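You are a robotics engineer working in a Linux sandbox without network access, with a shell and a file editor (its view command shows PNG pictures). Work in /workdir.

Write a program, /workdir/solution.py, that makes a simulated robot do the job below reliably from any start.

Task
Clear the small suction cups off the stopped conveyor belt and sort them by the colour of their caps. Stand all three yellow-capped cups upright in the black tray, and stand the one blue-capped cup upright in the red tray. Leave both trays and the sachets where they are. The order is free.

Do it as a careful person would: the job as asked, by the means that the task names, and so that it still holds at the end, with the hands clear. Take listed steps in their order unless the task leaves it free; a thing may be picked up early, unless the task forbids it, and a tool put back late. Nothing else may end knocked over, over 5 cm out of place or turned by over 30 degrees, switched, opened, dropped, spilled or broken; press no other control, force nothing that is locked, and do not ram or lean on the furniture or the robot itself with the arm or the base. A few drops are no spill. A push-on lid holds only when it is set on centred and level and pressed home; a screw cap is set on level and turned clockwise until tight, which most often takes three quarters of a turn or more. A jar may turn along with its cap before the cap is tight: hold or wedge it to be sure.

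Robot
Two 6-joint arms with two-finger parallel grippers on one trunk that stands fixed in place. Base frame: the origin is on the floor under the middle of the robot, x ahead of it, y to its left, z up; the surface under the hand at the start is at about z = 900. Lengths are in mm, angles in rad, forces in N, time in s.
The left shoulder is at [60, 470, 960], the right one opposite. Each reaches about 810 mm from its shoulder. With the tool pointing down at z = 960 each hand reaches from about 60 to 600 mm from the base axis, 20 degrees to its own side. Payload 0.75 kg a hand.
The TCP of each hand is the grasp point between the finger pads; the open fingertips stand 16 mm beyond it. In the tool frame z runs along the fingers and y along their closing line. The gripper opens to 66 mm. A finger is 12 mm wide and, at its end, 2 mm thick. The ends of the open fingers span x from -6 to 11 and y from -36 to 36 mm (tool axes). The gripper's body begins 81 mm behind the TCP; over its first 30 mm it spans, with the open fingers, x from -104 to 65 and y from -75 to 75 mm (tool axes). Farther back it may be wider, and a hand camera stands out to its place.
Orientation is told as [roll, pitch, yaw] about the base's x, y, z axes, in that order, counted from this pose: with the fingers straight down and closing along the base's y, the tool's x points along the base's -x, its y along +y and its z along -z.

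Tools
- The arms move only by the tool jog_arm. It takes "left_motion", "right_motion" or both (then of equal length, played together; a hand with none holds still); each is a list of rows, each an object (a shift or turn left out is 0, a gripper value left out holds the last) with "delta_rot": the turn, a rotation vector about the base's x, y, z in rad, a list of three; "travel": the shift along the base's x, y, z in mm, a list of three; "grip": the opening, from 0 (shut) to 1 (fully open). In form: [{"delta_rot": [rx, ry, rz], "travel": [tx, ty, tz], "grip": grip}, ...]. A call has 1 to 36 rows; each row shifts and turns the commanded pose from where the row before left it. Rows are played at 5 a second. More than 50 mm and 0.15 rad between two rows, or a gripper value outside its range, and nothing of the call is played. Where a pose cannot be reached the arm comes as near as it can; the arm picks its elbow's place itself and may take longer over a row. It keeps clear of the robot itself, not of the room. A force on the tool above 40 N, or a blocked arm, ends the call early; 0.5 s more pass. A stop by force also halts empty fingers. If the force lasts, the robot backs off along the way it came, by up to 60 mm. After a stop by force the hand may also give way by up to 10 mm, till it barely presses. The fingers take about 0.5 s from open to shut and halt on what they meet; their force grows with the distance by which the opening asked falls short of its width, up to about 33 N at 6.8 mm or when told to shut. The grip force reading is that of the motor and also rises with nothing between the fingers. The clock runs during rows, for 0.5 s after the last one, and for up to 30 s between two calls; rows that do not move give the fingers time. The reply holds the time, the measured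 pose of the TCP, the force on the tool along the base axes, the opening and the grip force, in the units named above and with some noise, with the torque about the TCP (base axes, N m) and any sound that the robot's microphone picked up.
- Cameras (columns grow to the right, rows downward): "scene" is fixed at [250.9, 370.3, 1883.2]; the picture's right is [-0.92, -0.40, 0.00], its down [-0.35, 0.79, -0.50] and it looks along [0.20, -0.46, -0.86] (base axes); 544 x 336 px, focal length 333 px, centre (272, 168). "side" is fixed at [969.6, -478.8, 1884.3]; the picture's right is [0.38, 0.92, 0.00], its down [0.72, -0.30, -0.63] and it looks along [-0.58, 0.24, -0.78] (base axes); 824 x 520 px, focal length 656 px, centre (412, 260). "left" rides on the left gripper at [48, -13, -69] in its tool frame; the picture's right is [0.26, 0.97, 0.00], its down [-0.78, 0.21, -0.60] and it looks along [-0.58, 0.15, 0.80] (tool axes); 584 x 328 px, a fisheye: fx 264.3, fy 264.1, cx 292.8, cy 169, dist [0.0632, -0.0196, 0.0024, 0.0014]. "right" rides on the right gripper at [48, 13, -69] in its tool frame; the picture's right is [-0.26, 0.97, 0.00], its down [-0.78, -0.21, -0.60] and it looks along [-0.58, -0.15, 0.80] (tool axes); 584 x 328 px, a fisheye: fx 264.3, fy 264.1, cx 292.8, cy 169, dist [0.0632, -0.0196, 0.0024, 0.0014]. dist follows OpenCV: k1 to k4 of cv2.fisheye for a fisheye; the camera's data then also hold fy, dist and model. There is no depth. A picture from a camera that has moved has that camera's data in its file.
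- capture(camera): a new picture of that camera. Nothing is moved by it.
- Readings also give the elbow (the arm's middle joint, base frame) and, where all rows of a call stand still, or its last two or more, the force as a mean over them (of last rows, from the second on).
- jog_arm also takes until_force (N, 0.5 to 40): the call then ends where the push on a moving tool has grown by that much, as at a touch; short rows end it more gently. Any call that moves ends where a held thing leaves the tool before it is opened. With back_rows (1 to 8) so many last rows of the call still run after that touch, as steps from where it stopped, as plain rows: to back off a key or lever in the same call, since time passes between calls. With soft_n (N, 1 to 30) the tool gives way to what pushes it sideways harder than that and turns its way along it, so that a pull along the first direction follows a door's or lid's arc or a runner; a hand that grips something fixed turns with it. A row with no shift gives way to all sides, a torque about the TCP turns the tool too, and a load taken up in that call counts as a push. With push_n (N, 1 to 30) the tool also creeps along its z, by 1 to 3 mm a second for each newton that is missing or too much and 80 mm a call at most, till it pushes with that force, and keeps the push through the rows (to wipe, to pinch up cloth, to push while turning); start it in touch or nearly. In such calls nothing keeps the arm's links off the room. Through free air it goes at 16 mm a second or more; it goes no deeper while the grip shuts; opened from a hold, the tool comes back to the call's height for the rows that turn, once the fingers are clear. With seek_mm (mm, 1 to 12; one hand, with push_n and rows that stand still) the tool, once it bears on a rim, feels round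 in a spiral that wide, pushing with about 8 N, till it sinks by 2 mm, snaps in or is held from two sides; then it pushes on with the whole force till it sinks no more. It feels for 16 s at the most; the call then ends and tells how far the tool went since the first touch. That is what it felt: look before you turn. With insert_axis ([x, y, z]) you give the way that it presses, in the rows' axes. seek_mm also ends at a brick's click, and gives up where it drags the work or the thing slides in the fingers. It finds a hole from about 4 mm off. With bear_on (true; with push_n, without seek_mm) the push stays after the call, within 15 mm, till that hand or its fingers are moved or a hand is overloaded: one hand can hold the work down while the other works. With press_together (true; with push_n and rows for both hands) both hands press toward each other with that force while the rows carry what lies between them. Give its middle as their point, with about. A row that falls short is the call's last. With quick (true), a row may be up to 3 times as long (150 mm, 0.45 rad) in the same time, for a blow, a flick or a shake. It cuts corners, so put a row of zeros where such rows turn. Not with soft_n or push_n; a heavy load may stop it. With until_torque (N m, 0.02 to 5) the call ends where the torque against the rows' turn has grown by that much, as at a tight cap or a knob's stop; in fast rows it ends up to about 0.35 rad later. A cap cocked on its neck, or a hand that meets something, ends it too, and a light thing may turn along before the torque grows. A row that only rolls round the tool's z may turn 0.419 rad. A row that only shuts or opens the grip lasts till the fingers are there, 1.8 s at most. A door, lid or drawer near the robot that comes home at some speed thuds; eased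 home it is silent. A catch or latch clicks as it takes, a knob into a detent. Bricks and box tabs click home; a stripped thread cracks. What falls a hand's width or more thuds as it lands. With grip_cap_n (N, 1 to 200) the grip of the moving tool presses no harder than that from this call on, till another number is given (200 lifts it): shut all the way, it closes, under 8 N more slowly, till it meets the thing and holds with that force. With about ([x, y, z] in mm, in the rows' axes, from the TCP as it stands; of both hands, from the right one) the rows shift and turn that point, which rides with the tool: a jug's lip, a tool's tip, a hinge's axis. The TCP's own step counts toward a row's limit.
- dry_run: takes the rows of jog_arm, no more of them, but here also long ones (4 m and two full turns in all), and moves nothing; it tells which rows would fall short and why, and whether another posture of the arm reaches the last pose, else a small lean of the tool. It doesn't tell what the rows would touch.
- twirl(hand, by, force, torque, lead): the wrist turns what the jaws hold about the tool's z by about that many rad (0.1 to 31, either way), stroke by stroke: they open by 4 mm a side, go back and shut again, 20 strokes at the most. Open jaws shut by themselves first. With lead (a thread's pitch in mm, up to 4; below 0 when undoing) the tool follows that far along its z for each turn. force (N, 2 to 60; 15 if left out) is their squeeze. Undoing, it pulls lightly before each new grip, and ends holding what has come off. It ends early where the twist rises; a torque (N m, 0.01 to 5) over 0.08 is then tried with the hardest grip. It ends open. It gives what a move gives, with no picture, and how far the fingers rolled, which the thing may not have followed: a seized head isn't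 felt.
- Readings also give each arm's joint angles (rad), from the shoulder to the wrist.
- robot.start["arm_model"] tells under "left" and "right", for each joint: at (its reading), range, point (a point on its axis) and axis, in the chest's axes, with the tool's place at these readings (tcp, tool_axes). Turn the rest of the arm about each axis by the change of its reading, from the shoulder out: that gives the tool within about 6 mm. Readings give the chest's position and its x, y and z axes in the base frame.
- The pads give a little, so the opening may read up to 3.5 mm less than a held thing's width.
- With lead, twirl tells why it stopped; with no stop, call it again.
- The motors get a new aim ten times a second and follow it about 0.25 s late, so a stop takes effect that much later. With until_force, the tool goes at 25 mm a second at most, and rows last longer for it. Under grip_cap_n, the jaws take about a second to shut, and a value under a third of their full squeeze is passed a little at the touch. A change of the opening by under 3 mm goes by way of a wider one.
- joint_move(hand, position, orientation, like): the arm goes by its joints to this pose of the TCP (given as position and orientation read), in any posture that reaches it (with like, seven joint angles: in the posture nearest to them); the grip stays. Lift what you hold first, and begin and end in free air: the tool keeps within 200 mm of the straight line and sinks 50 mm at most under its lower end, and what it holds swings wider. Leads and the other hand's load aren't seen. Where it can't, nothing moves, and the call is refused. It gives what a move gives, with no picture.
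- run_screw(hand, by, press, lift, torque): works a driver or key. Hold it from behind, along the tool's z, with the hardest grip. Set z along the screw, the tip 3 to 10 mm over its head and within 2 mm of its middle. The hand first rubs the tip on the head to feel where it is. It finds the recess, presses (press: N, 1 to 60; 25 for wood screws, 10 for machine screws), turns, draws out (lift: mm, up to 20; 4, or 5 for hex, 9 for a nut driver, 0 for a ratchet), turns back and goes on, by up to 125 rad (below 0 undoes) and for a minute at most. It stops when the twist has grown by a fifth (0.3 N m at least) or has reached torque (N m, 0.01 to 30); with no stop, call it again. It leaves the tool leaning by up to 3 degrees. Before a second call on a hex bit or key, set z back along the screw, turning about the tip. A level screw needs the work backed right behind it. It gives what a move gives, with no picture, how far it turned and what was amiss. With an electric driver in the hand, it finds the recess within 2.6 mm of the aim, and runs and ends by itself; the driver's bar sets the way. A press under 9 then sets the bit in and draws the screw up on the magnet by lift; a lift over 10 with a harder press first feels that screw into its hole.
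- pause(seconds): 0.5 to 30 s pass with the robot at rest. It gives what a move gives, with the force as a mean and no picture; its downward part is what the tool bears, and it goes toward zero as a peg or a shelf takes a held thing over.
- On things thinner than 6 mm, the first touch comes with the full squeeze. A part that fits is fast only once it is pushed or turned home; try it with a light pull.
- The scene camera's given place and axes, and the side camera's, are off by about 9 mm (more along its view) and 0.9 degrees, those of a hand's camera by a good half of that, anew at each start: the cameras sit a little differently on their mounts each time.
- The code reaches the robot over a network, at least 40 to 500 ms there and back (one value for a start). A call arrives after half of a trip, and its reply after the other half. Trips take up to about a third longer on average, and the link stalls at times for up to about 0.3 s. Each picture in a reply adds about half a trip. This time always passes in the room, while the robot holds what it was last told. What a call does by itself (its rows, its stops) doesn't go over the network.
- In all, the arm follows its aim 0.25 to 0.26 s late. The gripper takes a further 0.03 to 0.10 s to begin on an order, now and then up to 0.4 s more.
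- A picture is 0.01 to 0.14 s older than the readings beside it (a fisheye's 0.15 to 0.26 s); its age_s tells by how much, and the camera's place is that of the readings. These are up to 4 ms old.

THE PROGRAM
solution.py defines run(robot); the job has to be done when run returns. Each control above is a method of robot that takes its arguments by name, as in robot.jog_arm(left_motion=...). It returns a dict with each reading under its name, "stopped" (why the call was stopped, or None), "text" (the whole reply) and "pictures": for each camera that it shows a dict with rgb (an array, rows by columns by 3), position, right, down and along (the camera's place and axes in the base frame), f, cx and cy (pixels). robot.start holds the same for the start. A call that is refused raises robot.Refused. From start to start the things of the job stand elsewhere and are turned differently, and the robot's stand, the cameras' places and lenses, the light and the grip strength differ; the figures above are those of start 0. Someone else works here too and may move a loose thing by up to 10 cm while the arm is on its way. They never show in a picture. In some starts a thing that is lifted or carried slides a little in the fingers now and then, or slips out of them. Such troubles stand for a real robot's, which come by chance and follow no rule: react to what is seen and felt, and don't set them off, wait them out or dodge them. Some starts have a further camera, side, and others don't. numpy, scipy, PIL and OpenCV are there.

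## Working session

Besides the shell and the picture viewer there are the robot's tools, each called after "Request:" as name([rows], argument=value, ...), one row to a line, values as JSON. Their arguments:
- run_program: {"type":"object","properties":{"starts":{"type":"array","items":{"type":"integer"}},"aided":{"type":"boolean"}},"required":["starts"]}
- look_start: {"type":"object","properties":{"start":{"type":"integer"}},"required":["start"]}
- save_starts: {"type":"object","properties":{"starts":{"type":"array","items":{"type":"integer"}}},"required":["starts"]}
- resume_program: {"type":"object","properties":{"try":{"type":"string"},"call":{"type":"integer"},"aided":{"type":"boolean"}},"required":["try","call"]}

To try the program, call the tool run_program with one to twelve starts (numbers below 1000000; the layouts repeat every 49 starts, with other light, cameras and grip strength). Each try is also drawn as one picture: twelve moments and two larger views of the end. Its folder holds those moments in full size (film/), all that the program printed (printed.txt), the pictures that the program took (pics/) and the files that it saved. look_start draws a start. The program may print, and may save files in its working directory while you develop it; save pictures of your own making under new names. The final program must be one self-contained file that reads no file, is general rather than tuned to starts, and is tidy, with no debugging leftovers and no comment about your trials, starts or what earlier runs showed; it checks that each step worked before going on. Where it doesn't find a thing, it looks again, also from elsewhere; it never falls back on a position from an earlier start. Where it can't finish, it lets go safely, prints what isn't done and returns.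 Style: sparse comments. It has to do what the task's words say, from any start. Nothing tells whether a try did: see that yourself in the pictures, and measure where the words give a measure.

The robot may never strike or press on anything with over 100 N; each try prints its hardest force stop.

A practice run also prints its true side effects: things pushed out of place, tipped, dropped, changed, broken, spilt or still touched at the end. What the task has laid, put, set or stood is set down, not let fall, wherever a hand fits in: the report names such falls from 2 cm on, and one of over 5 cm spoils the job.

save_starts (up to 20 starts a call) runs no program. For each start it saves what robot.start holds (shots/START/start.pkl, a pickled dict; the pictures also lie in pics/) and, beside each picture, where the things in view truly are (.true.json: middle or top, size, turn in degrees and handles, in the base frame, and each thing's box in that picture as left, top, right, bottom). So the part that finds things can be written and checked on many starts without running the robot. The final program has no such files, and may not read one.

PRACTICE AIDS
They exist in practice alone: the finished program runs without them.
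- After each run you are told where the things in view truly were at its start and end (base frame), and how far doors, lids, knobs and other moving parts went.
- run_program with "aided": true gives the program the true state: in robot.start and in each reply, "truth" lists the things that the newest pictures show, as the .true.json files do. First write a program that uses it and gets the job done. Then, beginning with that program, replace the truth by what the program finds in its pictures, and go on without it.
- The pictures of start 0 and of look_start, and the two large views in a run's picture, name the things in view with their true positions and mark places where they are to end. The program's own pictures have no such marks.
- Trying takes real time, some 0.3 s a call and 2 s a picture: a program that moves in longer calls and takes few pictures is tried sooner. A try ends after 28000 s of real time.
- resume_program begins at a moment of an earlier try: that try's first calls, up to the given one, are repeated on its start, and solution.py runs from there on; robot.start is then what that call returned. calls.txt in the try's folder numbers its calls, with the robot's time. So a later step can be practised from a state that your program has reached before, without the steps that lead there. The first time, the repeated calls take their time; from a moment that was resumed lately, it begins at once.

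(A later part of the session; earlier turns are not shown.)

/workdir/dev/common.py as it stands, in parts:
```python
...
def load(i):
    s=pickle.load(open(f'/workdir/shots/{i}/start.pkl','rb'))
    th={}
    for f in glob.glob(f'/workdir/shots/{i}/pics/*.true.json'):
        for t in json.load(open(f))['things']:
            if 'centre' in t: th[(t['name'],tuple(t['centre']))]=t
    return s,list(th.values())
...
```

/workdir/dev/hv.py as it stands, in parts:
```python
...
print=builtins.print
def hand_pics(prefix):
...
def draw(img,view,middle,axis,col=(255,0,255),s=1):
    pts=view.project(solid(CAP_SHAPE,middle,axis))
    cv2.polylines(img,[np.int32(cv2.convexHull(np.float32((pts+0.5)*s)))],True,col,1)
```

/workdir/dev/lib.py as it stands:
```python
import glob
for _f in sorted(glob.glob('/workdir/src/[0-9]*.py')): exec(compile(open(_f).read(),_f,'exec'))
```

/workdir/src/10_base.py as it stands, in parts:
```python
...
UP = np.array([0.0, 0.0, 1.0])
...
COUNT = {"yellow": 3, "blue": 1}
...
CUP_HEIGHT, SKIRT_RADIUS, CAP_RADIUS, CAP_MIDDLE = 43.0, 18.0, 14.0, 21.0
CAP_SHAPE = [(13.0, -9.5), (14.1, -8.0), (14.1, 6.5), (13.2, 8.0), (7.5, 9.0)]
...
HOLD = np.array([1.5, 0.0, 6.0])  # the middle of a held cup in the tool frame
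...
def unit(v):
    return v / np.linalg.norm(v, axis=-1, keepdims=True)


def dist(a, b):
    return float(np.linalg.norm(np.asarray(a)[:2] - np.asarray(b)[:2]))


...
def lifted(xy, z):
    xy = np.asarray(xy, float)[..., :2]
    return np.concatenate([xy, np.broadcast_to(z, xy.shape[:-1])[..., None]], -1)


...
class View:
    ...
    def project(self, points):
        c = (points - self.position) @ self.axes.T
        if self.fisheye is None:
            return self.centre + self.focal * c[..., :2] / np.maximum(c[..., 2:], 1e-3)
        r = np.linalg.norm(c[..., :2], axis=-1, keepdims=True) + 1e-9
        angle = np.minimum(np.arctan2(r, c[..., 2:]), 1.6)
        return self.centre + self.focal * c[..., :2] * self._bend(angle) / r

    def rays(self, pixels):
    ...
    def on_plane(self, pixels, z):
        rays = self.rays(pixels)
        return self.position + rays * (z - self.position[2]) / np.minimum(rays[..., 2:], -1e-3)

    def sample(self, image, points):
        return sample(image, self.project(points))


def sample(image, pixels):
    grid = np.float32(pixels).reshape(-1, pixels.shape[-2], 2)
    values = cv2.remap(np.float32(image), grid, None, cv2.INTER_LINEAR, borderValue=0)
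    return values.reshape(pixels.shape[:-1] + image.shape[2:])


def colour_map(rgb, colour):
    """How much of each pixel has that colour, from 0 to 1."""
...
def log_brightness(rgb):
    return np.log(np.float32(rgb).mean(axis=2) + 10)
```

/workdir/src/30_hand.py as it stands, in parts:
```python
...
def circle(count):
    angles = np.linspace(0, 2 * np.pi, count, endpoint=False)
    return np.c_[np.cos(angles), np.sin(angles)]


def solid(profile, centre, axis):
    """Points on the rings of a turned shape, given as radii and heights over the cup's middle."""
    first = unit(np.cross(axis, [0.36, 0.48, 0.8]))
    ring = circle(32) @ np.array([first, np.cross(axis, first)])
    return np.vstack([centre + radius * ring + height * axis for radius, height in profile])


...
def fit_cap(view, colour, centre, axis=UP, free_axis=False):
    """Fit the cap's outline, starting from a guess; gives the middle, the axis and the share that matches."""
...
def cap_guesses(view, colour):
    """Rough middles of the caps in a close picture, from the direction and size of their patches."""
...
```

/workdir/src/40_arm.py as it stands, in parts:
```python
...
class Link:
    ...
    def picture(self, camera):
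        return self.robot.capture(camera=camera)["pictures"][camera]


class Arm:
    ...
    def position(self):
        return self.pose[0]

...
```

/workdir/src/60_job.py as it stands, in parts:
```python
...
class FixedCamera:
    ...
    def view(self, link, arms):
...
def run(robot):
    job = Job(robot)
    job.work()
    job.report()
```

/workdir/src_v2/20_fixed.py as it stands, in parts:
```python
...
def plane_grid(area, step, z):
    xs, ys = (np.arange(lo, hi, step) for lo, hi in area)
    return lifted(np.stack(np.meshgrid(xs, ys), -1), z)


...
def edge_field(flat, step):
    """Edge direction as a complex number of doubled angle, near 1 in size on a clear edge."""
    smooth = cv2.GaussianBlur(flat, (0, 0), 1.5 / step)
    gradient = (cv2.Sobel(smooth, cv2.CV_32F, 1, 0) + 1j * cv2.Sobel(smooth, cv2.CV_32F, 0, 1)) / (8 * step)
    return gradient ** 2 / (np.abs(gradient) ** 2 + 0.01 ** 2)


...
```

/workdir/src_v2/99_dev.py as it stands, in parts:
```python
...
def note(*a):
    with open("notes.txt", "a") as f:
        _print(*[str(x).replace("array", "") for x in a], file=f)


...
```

View /workdir/dev/m.png

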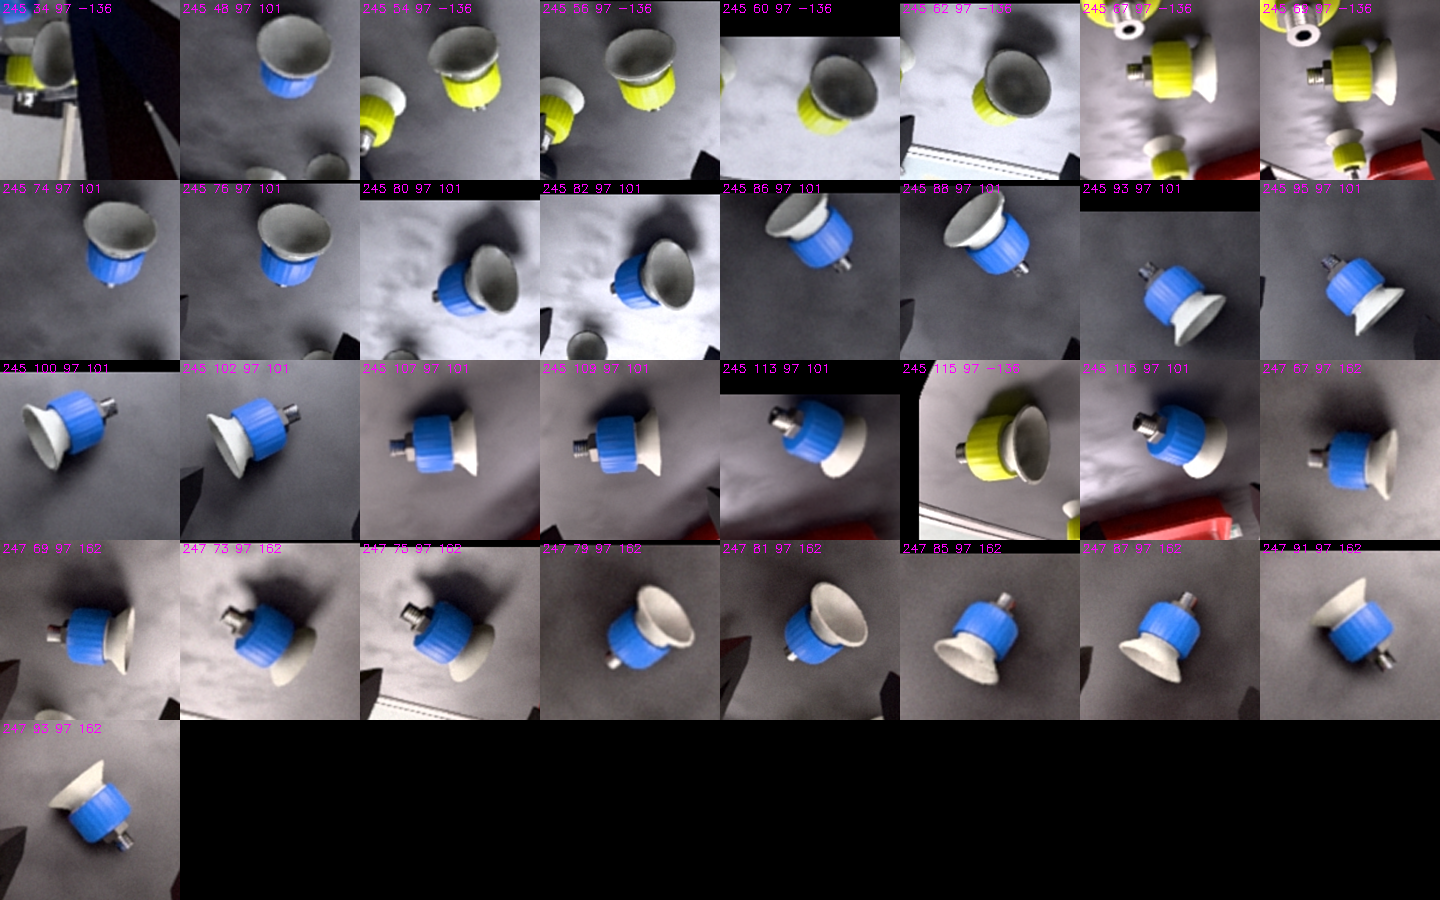

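```bash
cd /workdir && cat > src/35_cup.py <<'EOF'


def lying_axis(heading):
    """The axis of a fallen cup, from its skirt to its stud."""
    return lifted(np.stack([np.cos(heading), np.sin(heading)], -1) * np.sin(FALLEN_TILT), np.cos(FALLEN_TILT))


def resting_height(axis):
    """How high a cup's middle is when it touches the floor with that axis."""
    return max(radius * np.hypot(*axis[:2]) - height * axis[2] for radius, height in CAP_SHAPE + [(SKIRT_RADIUS, -CAP_MIDDLE)])


class Patch:
    """The part of a close picture round one cup, against which poses of the whole cup are scored."""

    def __init__(self, view, colour, middle):
        self.view = view
        sight = unit(middle - view.position)
        places = middle + plane_grid(((-26, 27),) * 2, 1.8, 0).reshape(-1, 3) @ np.roll(np.linalg.svd([sight])[2], 2, 0)
        self.rays = np.float32(unit(places - view.position))
        tint = colour_map(view.rgb, colour)
        self.tint = view.sample(tint, places[None])[0]
        field = edge_field(np.float32(log_brightness(view.rgb)), 1.5) * (cv2.dilate(tint, np.ones((5, 5))) < 0.5)
        self.edges = np.dstack([field.real, field.imag])

    def cap_overlap(self, middles, axes):
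        """Intersection over union of the coloured patch and the part of the cap that would be in sight."""
        eye, axes = np.float32(self.view.position - middles), np.float32(axes)
        cos, reach, level = axes @ self.rays.T, eye @ self.rays.T, (eye * axes).sum(axis=1)[:, None]
        sin2 = 1.0001 - cos ** 2
        way = (level * cos - reach) / sin2
        height = level + way * cos
        apart2 = (eye ** 2).sum(axis=1)[:, None] + way * (2 * reach + way) - height ** 2

        def hits(radius, low, high):
            half = np.sqrt(np.maximum(radius ** 2 - apart2, 0) / sin2) * np.abs(cos)
            return (apart2 < radius ** 2) & (height + half > low) & (height - half < high)

        cap = hits(CAP_RADIUS, -9.5, 8) & ~np.where(level > 0, hits(7, 9, 16), hits(SKIRT_RADIUS, -21, -18))
        both = cap @ self.tint
        return both / (cap.sum(axis=1) + self.tint.sum() - both + 1)

    def rim_share(self, middles, axes, blur):
        """How much of the skirt's rim would lie along edges in the picture."""
        first = unit(np.cross(axes, [0.36, 0.48, 0.8]))
        ring = circle(32) @ np.stack([first, np.cross(axes, first)], 1)
        pixels = self.view.project((middles - (CAP_MIDDLE - 0.5) * axes)[:, None] + SKIRT_RADIUS * ring)
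        along = unit(np.roll(pixels, -1, 1) - np.roll(pixels, 1, 1)) @ [1, 1j]
        edges = sample(cv2.GaussianBlur(self.edges, (0, 0), blur), pixels) @ [1, 1j]
        return np.maximum(-(edges * along.conj() ** 2).real, 0).mean(axis=1)

    def score(self, middles, axes, blur=0.8):
        middles, axes = np.broadcast_arrays(np.atleast_2d(middles), axes)
        return self.cap_overlap(middles, axes) + 0.7 * self.rim_share(middles, axes, blur)

    def fit_fallen(self, guess):
        """The best pose of a cup on its side, by a random search that narrows; gives middle, axis and score."""
        random = np.random.default_rng(0)
        sight = unit(guess - self.view.position)
        states = np.c_[np.tile(guess, (40, 1)), np.linspace(0, 2 * np.pi, 40, endpoint=False)]
        for spread in (4.0, 3.0, 2.0, 1.5, 1.0, 0.6):
            states = np.repeat(states, 12, axis=0)
            states += spread * random.normal(size=states.shape) * [1, 1, 1, 0.05]
            states[:, :3] += 3 * spread * random.normal(size=(len(states), 1)) * sight
            scores = self.score(states[:, :3], lying_axis(states[:, 3]), max(spread / 2, 0.8))
            states = states[np.argsort(-scores)[:40]]
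        return states[0, :3], lying_axis(states[0, 3]), scores.max()
EOF
sed -i 's/^CUP_STEPS = .*/&\nFALLEN_TILT = np.radians(97)/' src/10_base.py
cat > dev/h4.py <<'EOF'
from hv import *
import sys,time
from multiprocessing import Pool
def one(run):
  out=[]
  for e in hand_pics(run):
    if e['width']<38: continue
    v=e['view']
    for col in COUNT:
        for g in cap_guesses(v,col):
            ray=unit(g-v.position); p=v.position+ray*(917-v.position[2])/min(ray[2],-1e-3); away=np.linalg.norm(p-v.position)
            if away>380: continue
            cs=[t for t in e['cups'] if col in t['name']]
            t=min(cs,key=lambda t:np.linalg.norm(t['centre']-p),default=None)
            kind='none' if t is None or np.linalg.norm(t['centre']-p)>25+0.12*away else 'lying' if t.get('tilt',0)>45 else 'up'
            if kind=='up' and not run.startswith('013') and np.random.rand()>0.3: continue
            t0=time.time()
            m,_,match=fit_cap(v,col,g)
            P=Patch(v,col,p); su=P.score(m,UP)[0]; m2,a2,sl=P.fit_fallen(p)
            px=v.project(p); r=int(264*45/away)
            img=e['raw'].copy()
            img=cv2.resize(img,None,fx=2,fy=2,interpolation=cv2.INTER_CUBIC)
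            for mm,aa,cc in((m,UP,(0,255,0)),(m2,a2,(255,0,255))):
                draw(img,v,mm,aa,cc,2); cv2.polylines(img,[np.int32((v.project(solid([(18,-20.5)],mm,aa))+.5)*2)],True,cc,1)
            img=cv2.copyMakeBorder(img,800,800,800,800,0); x,y=np.int32(px*2)+800
            tl=cv2.resize(img[y-2*r:y+2*r,x-2*r:x+2*r],(180,180),interpolation=cv2.INTER_AREA)
            out.append(dict(run=e['run'],k=e['k'],kind=kind,away=away,match=match,su=su,sl=sl,tile=tl,dt=time.time()-t0,head=np.degrees(np.arctan2(a2[1],a2[0])),yaw=t and t['yaw'],z=m[2],z2=m2[2],px=px))
  return out
runs=[d.split('/')[-1] for p in sys.argv[1:] for d in sorted(glob.glob(f'/workdir/runs/{p}*'))]
R=sum(Pool(2).map(one,runs),[]); pickle.dump(R,open('h4.pkl','wb'))
EOF
cat > dev/h5.py <<'EOF'
import pickle,numpy as np,cv2,sys
np.set_printoptions(precision=2,suppress=True,linewidth=200)
R=pickle.load(open('h4.pkl','rb'))
print('dt',np.mean([r['dt'] for r in R]))
for kind in('up','lying','none'):
  for lo,hi in((0,130),(130,250),(250,380)):
    S=[r for r in R if r['kind']==kind and lo<r['away']<=hi]
    if S: print(kind,lo,len(S),*[f"{k} {np.percentile([f(r) for r in S],[0,5,50,95,100])}" for k,f in(('match',lambda r:r['match']),('su',lambda r:r['su']),('sl',lambda r:r['sl']),('d',lambda r:r['su']-r['sl']))])
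S=[r for r in R if eval(sys.argv[1])][:40]
tiles=[]
for r in S:
    t=r['tile'].copy(); cv2.putText(t,f"{r['run'][-3:]} {r['k']} {r['kind']} d{r['away']:.0f} h{r['head']:.0f}",(2,12),0,.38,(255,0,0),1); cv2.putText(t,f"m{r['match']:.2f} u{r['su']:.2f} l{r['sl']:.2f}",(2,174),0,.42,(255,0,0),1); tiles.append(t)
while len(tiles)%8: tiles.append(tiles[0]*0)
cv2.imwrite('m.png',np.vstack([np.hstack(tiles[i:i+8]) for i in range(0,len(tiles),8)])[...,::-1])
EOF
cd dev; time python3 -W ignore h4.py 013 012_start20 012_start23 012_start24; python3 h5.py "r['kind']=='lying' and r['away']<260"
```

```text
dt 0.2546394356401452
up 0 53 match [0.   0.11 0.85 0.91 0.97] su [0.04 0.14 1.03 1.28 1.39] sl [0.43 0.63 0.94 1.02 1.03] d [-0.76 -0.67  0.1   0.36  0.44]
up 130 139 match [0.   0.38 0.85 0.92 1.  ] su [0.08 0.34 1.05 1.26 1.37] sl [0.5  0.63 0.87 1.02 1.14] d [-0.75 -0.34  0.16  0.39  0.53]
up 250 83 match [0.5  0.62 0.85 0.9  0.98] su [0.24 0.61 1.09 1.25 1.28] sl [0.63 0.71 0.85 0.97 1.01] d [-0.48 -0.32  0.24  0.44  0.48]
lying 130 40 match [0.   0.38 0.52 0.63 0.67] su [0.12 0.37 0.52 0.78 0.82] sl [0.3  1.03 1.18 1.31 1.39] d [-1.02 -0.85 -0.61 -0.34 -0.18]
lying 250 8 match [0.35 0.37 0.58 0.82 0.83] su [0.26 0.28 0.46 1.02 1.14] sl [0.74 0.74 0.83 1.22 1.25] d [-0.76 -0.75 -0.49  0.21  0.32]
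none 0 33 match [0.   0.   0.   0.46 0.83] su [0.09 0.11 0.23 0.78 1.27] sl [0.32 0.36 0.58 0.86 0.91] d [-0.79 -0.62 -0.35  0.23  0.42]
none 130 48 match [0.   0.   0.   0.8  0.97] su [0.14 0.17 0.36 0.95 1.12] sl [0.33 0.38 0.55 0.87 0.99] d [-0.52 -0.45 -0.14  0.17  0.25]
none 250 58 match [0.   0.   0.58 0.97 1.  ] su [0.18 0.25 0.51 1.01 1.17] sl [0.35 0.39 0.56 0.92 1.03] d [-0.51 -0.27 -0.05  0.28  0.43]
real	1m5.128s
user	2m8.002s
sys	0m0.381s
```

View /workdir/dev/m.png

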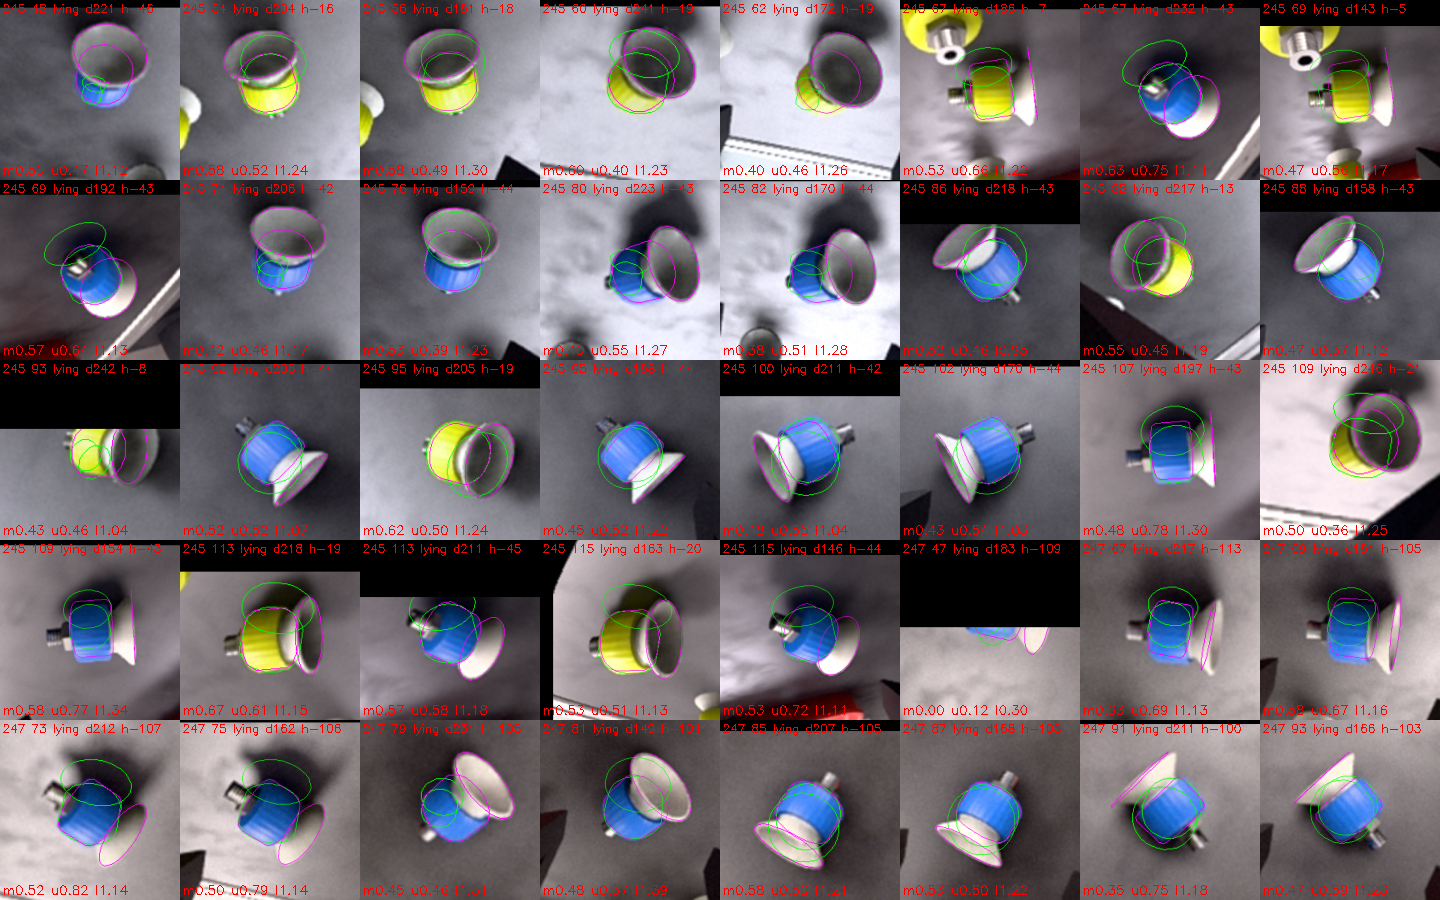

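```bash
cd /workdir && python3 - <<'EOF'
p='src/35_cup.py'; s=open(p).read()
a=s.index('    def fit_fallen(')
s=s[:a]+'''    def fit(self, guess, fallen):
        """The best pose of an upright or a fallen cup, by a random search that narrows: middle, axis and score."""
        random = np.random.default_rng(0)
        sight = unit(guess - self.view.position)
        kept = 40 if fallen else 15
        states = np.c_[np.tile(guess, (kept, 1)), np.linspace(0, 2 * np.pi, kept, endpoint=False)]
        for spread in (4.0, 3.0, 2.0, 1.5, 1.0, 0.6):
            states = np.repeat(states, 12, axis=0)
            states += spread * random.normal(size=states.shape) * [1, 1, 1, 0.05]
            states[:, :3] += 3 * spread * random.normal(size=(len(states), 1)) * sight
            scores = self.score(states[:, :3], lying_axis(states[:, 3]) if fallen else UP, max(spread / 2, 0.8))
            states = states[np.argsort(-scores)[:kept]]
        return states[0, :3], lying_axis(states[0, 3]) if fallen else UP, scores.max()
'''
open(p,'w').write(s)
EOF
cd dev; sed -i 's/su=P.score(m,UP)\[0\]; m2,a2,sl=P.fit_fallen(p)/m0=m; m,_,su=P.fit(p,False); m2,a2,sl=P.fit(p,True); m1,_,match1=fit_cap(v,col,m)/; s/px=px))/px=px,match1=match1,dm=np.linalg.norm(m1-m),dm0=np.linalg.norm(m1-m0),z1=m1[2]))/' h4.py; python3 -W ignore h4.py 013 012_start20 012_start23 012_start24; python3 h5.py "(r['kind']=='up' and r['su']-r['sl']<0.06) or (r['kind']=='none' and max(r['su'],r['sl'])>0.8) or (r['kind']=='lying' and r['su']>r['sl']-0.2)"
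```

```text
dt 0.3226261999575012
up 0 59 match [0.   0.27 0.83 0.9  0.93] su [0.26 0.44 1.11 1.26 1.33] sl [0.43 0.57 0.95 1.02 1.03] d [-0.23 -0.13  0.17  0.29  0.39]
up 130 123 match [0.   0.4  0.85 0.9  1.  ] su [0.28 0.47 1.09 1.27 1.4 ] sl [0.5  0.63 0.88 1.02 1.14] d [-0.35 -0.28  0.2   0.4   0.59]
up 250 77 match [0.5  0.6  0.85 0.9  0.98] su [0.42 0.79 1.12 1.28 1.32] sl [0.63 0.73 0.86 0.98 1.01] d [-0.28 -0.13  0.27  0.44  0.53]
lying 130 40 match [0.   0.38 0.52 0.63 0.67] su [0.19 0.54 0.65 0.85 0.91] sl [0.3  1.03 1.18 1.31 1.39] d [-0.76 -0.7  -0.5  -0.28 -0.11]
lying 250 8 match [0.35 0.37 0.58 0.82 0.83] su [0.52 0.52 0.74 1.12 1.22] sl [0.74 0.74 0.83 1.22 1.25] d [-0.64 -0.61 -0.1   0.32  0.4 ]
none 0 33 match [0.   0.   0.   0.46 0.83] su [0.17 0.19 0.39 0.88 1.29] sl [0.32 0.36 0.58 0.86 0.91] d [-0.4  -0.39 -0.15  0.24  0.45]
none 130 48 match [0.   0.   0.   0.8  0.97] su [0.19 0.28 0.54 1.05 1.12] sl [0.33 0.38 0.55 0.87 0.99] d [-0.37 -0.28 -0.01  0.22  0.29]
none 250 58 match [0.   0.   0.58 0.97 1.  ] su [0.29 0.36 0.6  1.02 1.15] sl [0.35 0.39 0.56 0.92 1.03] d [-0.36 -0.22  0.02  0.21  0.39]
```

View /workdir/dev/m.png

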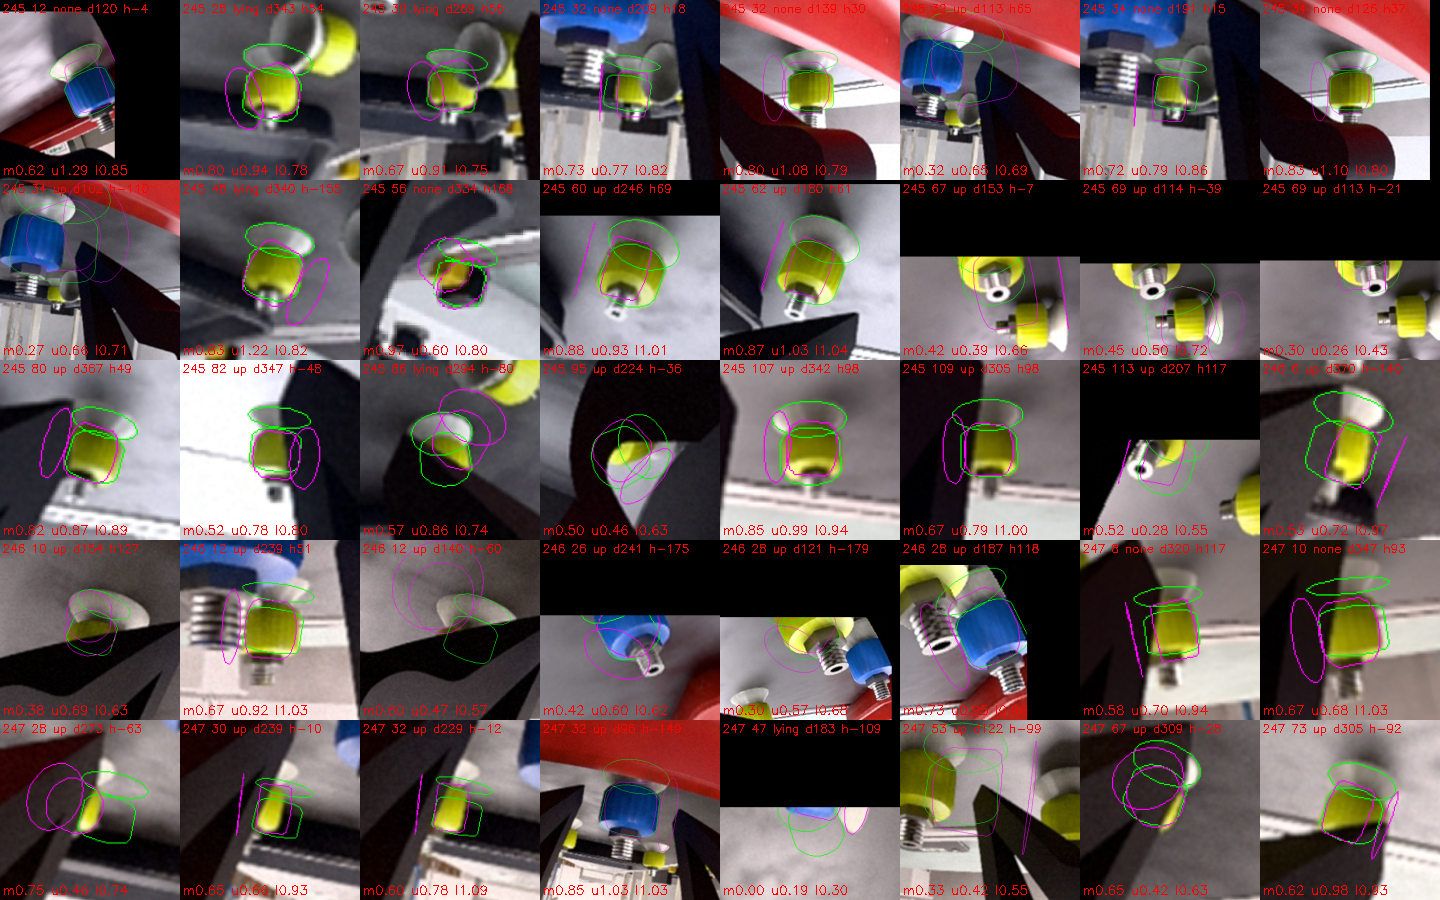

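```bash
cd /workdir && python3 - <<'EOF'
p='src/35_cup.py'; s=open(p).read()
a=s.index('    def score(')
s=s[:a]+'''    def fit(self, axis=None):
        """The best pose with that axis, or else on its side, by a random search that narrows: middle, axis, score."""
        random = np.random.default_rng(0)
        kept = 40 if axis is None else 15
        states = np.c_[np.tile(self.middle, (kept, 1)), np.linspace(0, 2 * np.pi, kept, endpoint=False)]
        for spread in (4.0, 3.0, 2.0, 1.5, 1.0, 0.6):
            states = np.repeat(states, 12, axis=0)
            states += spread * random.normal(size=states.shape) * [1, 1, 1, 0.05]
            states[:, :3] += 3 * spread * random.normal(size=(len(states), 1)) * self.sight
            middles = states[:, :3]
            axes = lying_axis(states[:, 3]) if axis is None else np.tile(axis, (len(states), 1))
            scores = self.cap_overlap(middles, axes) + 0.7 * self.rim_share(middles, axes, max(spread / 2, 0.8))
            states = states[np.argsort(-scores)[:kept]]
        return middles[scores.argmax()], axes[scores.argmax()], scores.max()


def fit_cup(view, colour, guess):
    """Middle and axis of a standing or fallen cup near the guess, or None."""
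    patch = Patch(view, colour, guess)
    middle, _, standing = patch.fit(UP)
    *pose, fallen = patch.fit()
    refined, _, match = fit_cap(view, colour, middle)
    note("fit", colour, guess, round(standing, 2), round(fallen, 2), round(match, 2), refined - middle)  #D
    if fallen > max(standing + 0.15, 0.85):
        return pose
    return (refined, UP) if match > 0.5 and standing > 0.7 else None
'''
s=s.replace('''        self.view = view
        sight = unit(middle - view.position)
        places = middle + plane_grid(((-26, 27),) * 2, 1.8, 0).reshape(-1, 3) @ np.roll(np.linalg.svd([sight])[2], 2, 0)
''','''        self.view, self.middle, self.sight = view, middle, unit(middle - view.position)
        across = np.linalg.svd([self.sight])[2][1:]
        places = middle + plane_grid(((-26, 27),) * 2, 1.8, 0)[..., :2].reshape(-1, 2) @ across
''')
open(p,'w').write(s)
EOF
cat > dev/h6.py <<'EOF'
from hv import *
import sys,time
from multiprocessing import Pool
def one(run):
  out=[]; prevw=66
  for e in hand_pics(run):
    v=e['view']; nominal=e['pos']+e['axes']@HOLD
    if not e['cups']: continue
    if 8<e['width']<38:
        c=min(e['cups'],key=lambda t:np.linalg.norm(np.array(t['centre'])-e['pos'])); col='yellow' if 'yellow' in c['name'] else 'blue'
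        m,_,s=Patch(v,col,nominal-4*UP).fit(UP); m2,_,match=fit_cap(v,col,m)
        out.append(('held',run,e['k'],col,s,match,(m-nominal)@e['axes'],(m2-nominal)@e['axes'],(np.array(c['centre'])-nominal)@e['axes']))
    elif e['width']>60 or 39<e['width']<45:
        p=nominal+e['axes'][:,2]*(135 if e['width']>60 else 60)
        c=min(e['cups'],key=lambda t:dist(t['centre'],p)); col='yellow' if 'yellow' in c['name'] else 'blue'
        gs=[v.on_plane(v.project(g),917+6*(e['width']<60)) for g in cap_guesses(v,col)]
        g=min(gs,key=lambda g:dist(g,c['centre']))
        P=Patch(v,col,g); m,_,su=P.fit(UP); sl=P.fit()[2]; m2,_,match=fit_cap(v,col,m)
        out.append(('hover' if e['width']>60 else 'stood',run,e['k'],col,su,match,sl,m-c['centre'],m2-c['centre']))
  return out
runs=[d.split('/')[-1] for p in sys.argv[1:] for d in sorted(glob.glob(f'/workdir/runs/{p}*'))]
R=sum(Pool(2).map(one,runs),[]); np.set_printoptions(precision=2)
pc=lambda x:np.percentile(x,[0,2,10,50,90,100],axis=0).T
for kind in('hover','stood'):
    S=[r for r in R if r[0]==kind]; print(kind,len(S),'su',pc([r[4] for r in S]),'match',pc([r[5] for r in S]),'su-sl',pc([r[4]-r[6] for r in S]))
    print(' patch z err',pc([r[7][2] for r in S]),'cap z err',pc([r[8][2] for r in S]),'diff',pc([np.linalg.norm(r[7]-r[8]) for r in S]))
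S=[r for r in R if r[0]=='held']; print('held',len(S),pc([r[4] for r in S]),pc([r[5] for r in S]))
np.set_printoptions(precision=1)
print('patch-truth\n',pc([r[6]-r[8] for r in S]),'\ncap-truth\n',pc([r[7]-r[8] for r in S]))
for r in S:
    if np.linalg.norm(r[6]-r[7])>5: print(r[1][-3:],r[2],r[3],'%.2f %.2f'%r[4:6],*r[6:])
EOF
cd dev; time python3 -W ignore h6.py 012 011
```

```text
hover 75 su [0.95 0.96 1.03 1.16 1.25 1.33] match [0.77 0.83 0.86 0.9  0.92 0.95] su-sl [0.09 0.1  0.16 0.29 0.39 0.43]
 patch z err [-15.12 -12.64  -7.75  -0.95   6.31  12.72] cap z err [-16.04 -14.05  -9.31  -0.85   5.83  14.28] diff [ 0.26  0.37  0.49  2.25  5.62 11.36]
stood 72 su [0.79 0.8  0.93 1.13 1.28 1.37] match [0.65 0.7  0.75 0.87 0.9  0.93] su-sl [0.02 0.05 0.15 0.25 0.38 0.46]
 patch z err [-11.25  -8.68  -5.47  -1.01   3.78   9.9 ] cap z err [-9.7  -8.48 -6.55 -0.96  4.33  7.11] diff [ 0.39  0.44  0.6   2.1   5.99 14.2 ]
held 216 [0.71 0.74 0.88 0.99 1.12 1.23] [0.45 0.48 0.55 0.65 0.72 0.83]
patch-truth
 [[-21.8  -5.7  -1.8   1.7   5.3   9.5]
 [ -8.9  -6.1  -3.7   0.6   5.7  14.2]
 [ -9.9  -6.9  -3.3   0.7   5.6  43.6]] 
cap-truth
 [[-6.1 -3.7 -1.2  1.9  5.1  7.7]
 [-8.3 -6.5 -3.5  0.7  5.2 15.8]
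 [-7.5 -5.  -3.8  0.6  5.3 10.7]]
206 28 blue 0.71 0.47 [-17.2   4.2  30.8] [1.4 0.3 8.4] [ 0.8 -0.8  3.9]
206 97 yellow 0.92 0.62 [ 0.2 -0.5 -1.6] [-1.2 -0.4  3.2] [-5.8  2.  -4.1]
206 170 yellow 0.92 0.70 [ 2.  -0.1 -4.6] [ 0.5 -0.3  0.8] [-5.   2.5 -6.8]
208 20 blue 1.13 0.53 [ 1.7 -0.6  2. ] [-1.1  1.4  9.2] [ 0.8 -0.7  3.8]
209 34 blue 0.75 0.48 [-23.3   4.7  40.5] [-0.5  0.1  2.6] [-1.5 -2.8 -3.1]
209 131 yellow 0.92 0.62 [-0.8 -1.3  8.1] [1.3 0.1 2.8] [  5.  -10.9   6.8]
210 56 yellow 0.89 0.55 [  8.7   2.2 -13. ] [ 0.2  0.4 -0.1] [ 1.5 -2.1 -3.1]
210 67 yellow 0.98 0.52 [-1.6 -1.3  5.2] [ 0.8  0.9 -1.5] [ 3.3 -2.2 -3.3]
213 30 blue 0.72 0.48 [-24.    4.   35.5] [-1.9  0.6  5.8] [-4.  -1.9  0.1]
230 202 yellow 0.93 0.48 [ 3.1  0.8 -6.2] [ 0.8 -0.2  1. ] [-3.3 -0.5 -9.2]
230 206 yellow 0.91 0.53 [ 6.3  1.  -7.3] [ 1.7 -0.   0.4] [ -3.2  -3.6 -10.4]
real	0m37.570s
user	1m9.196s
sys	0m3.691s
```

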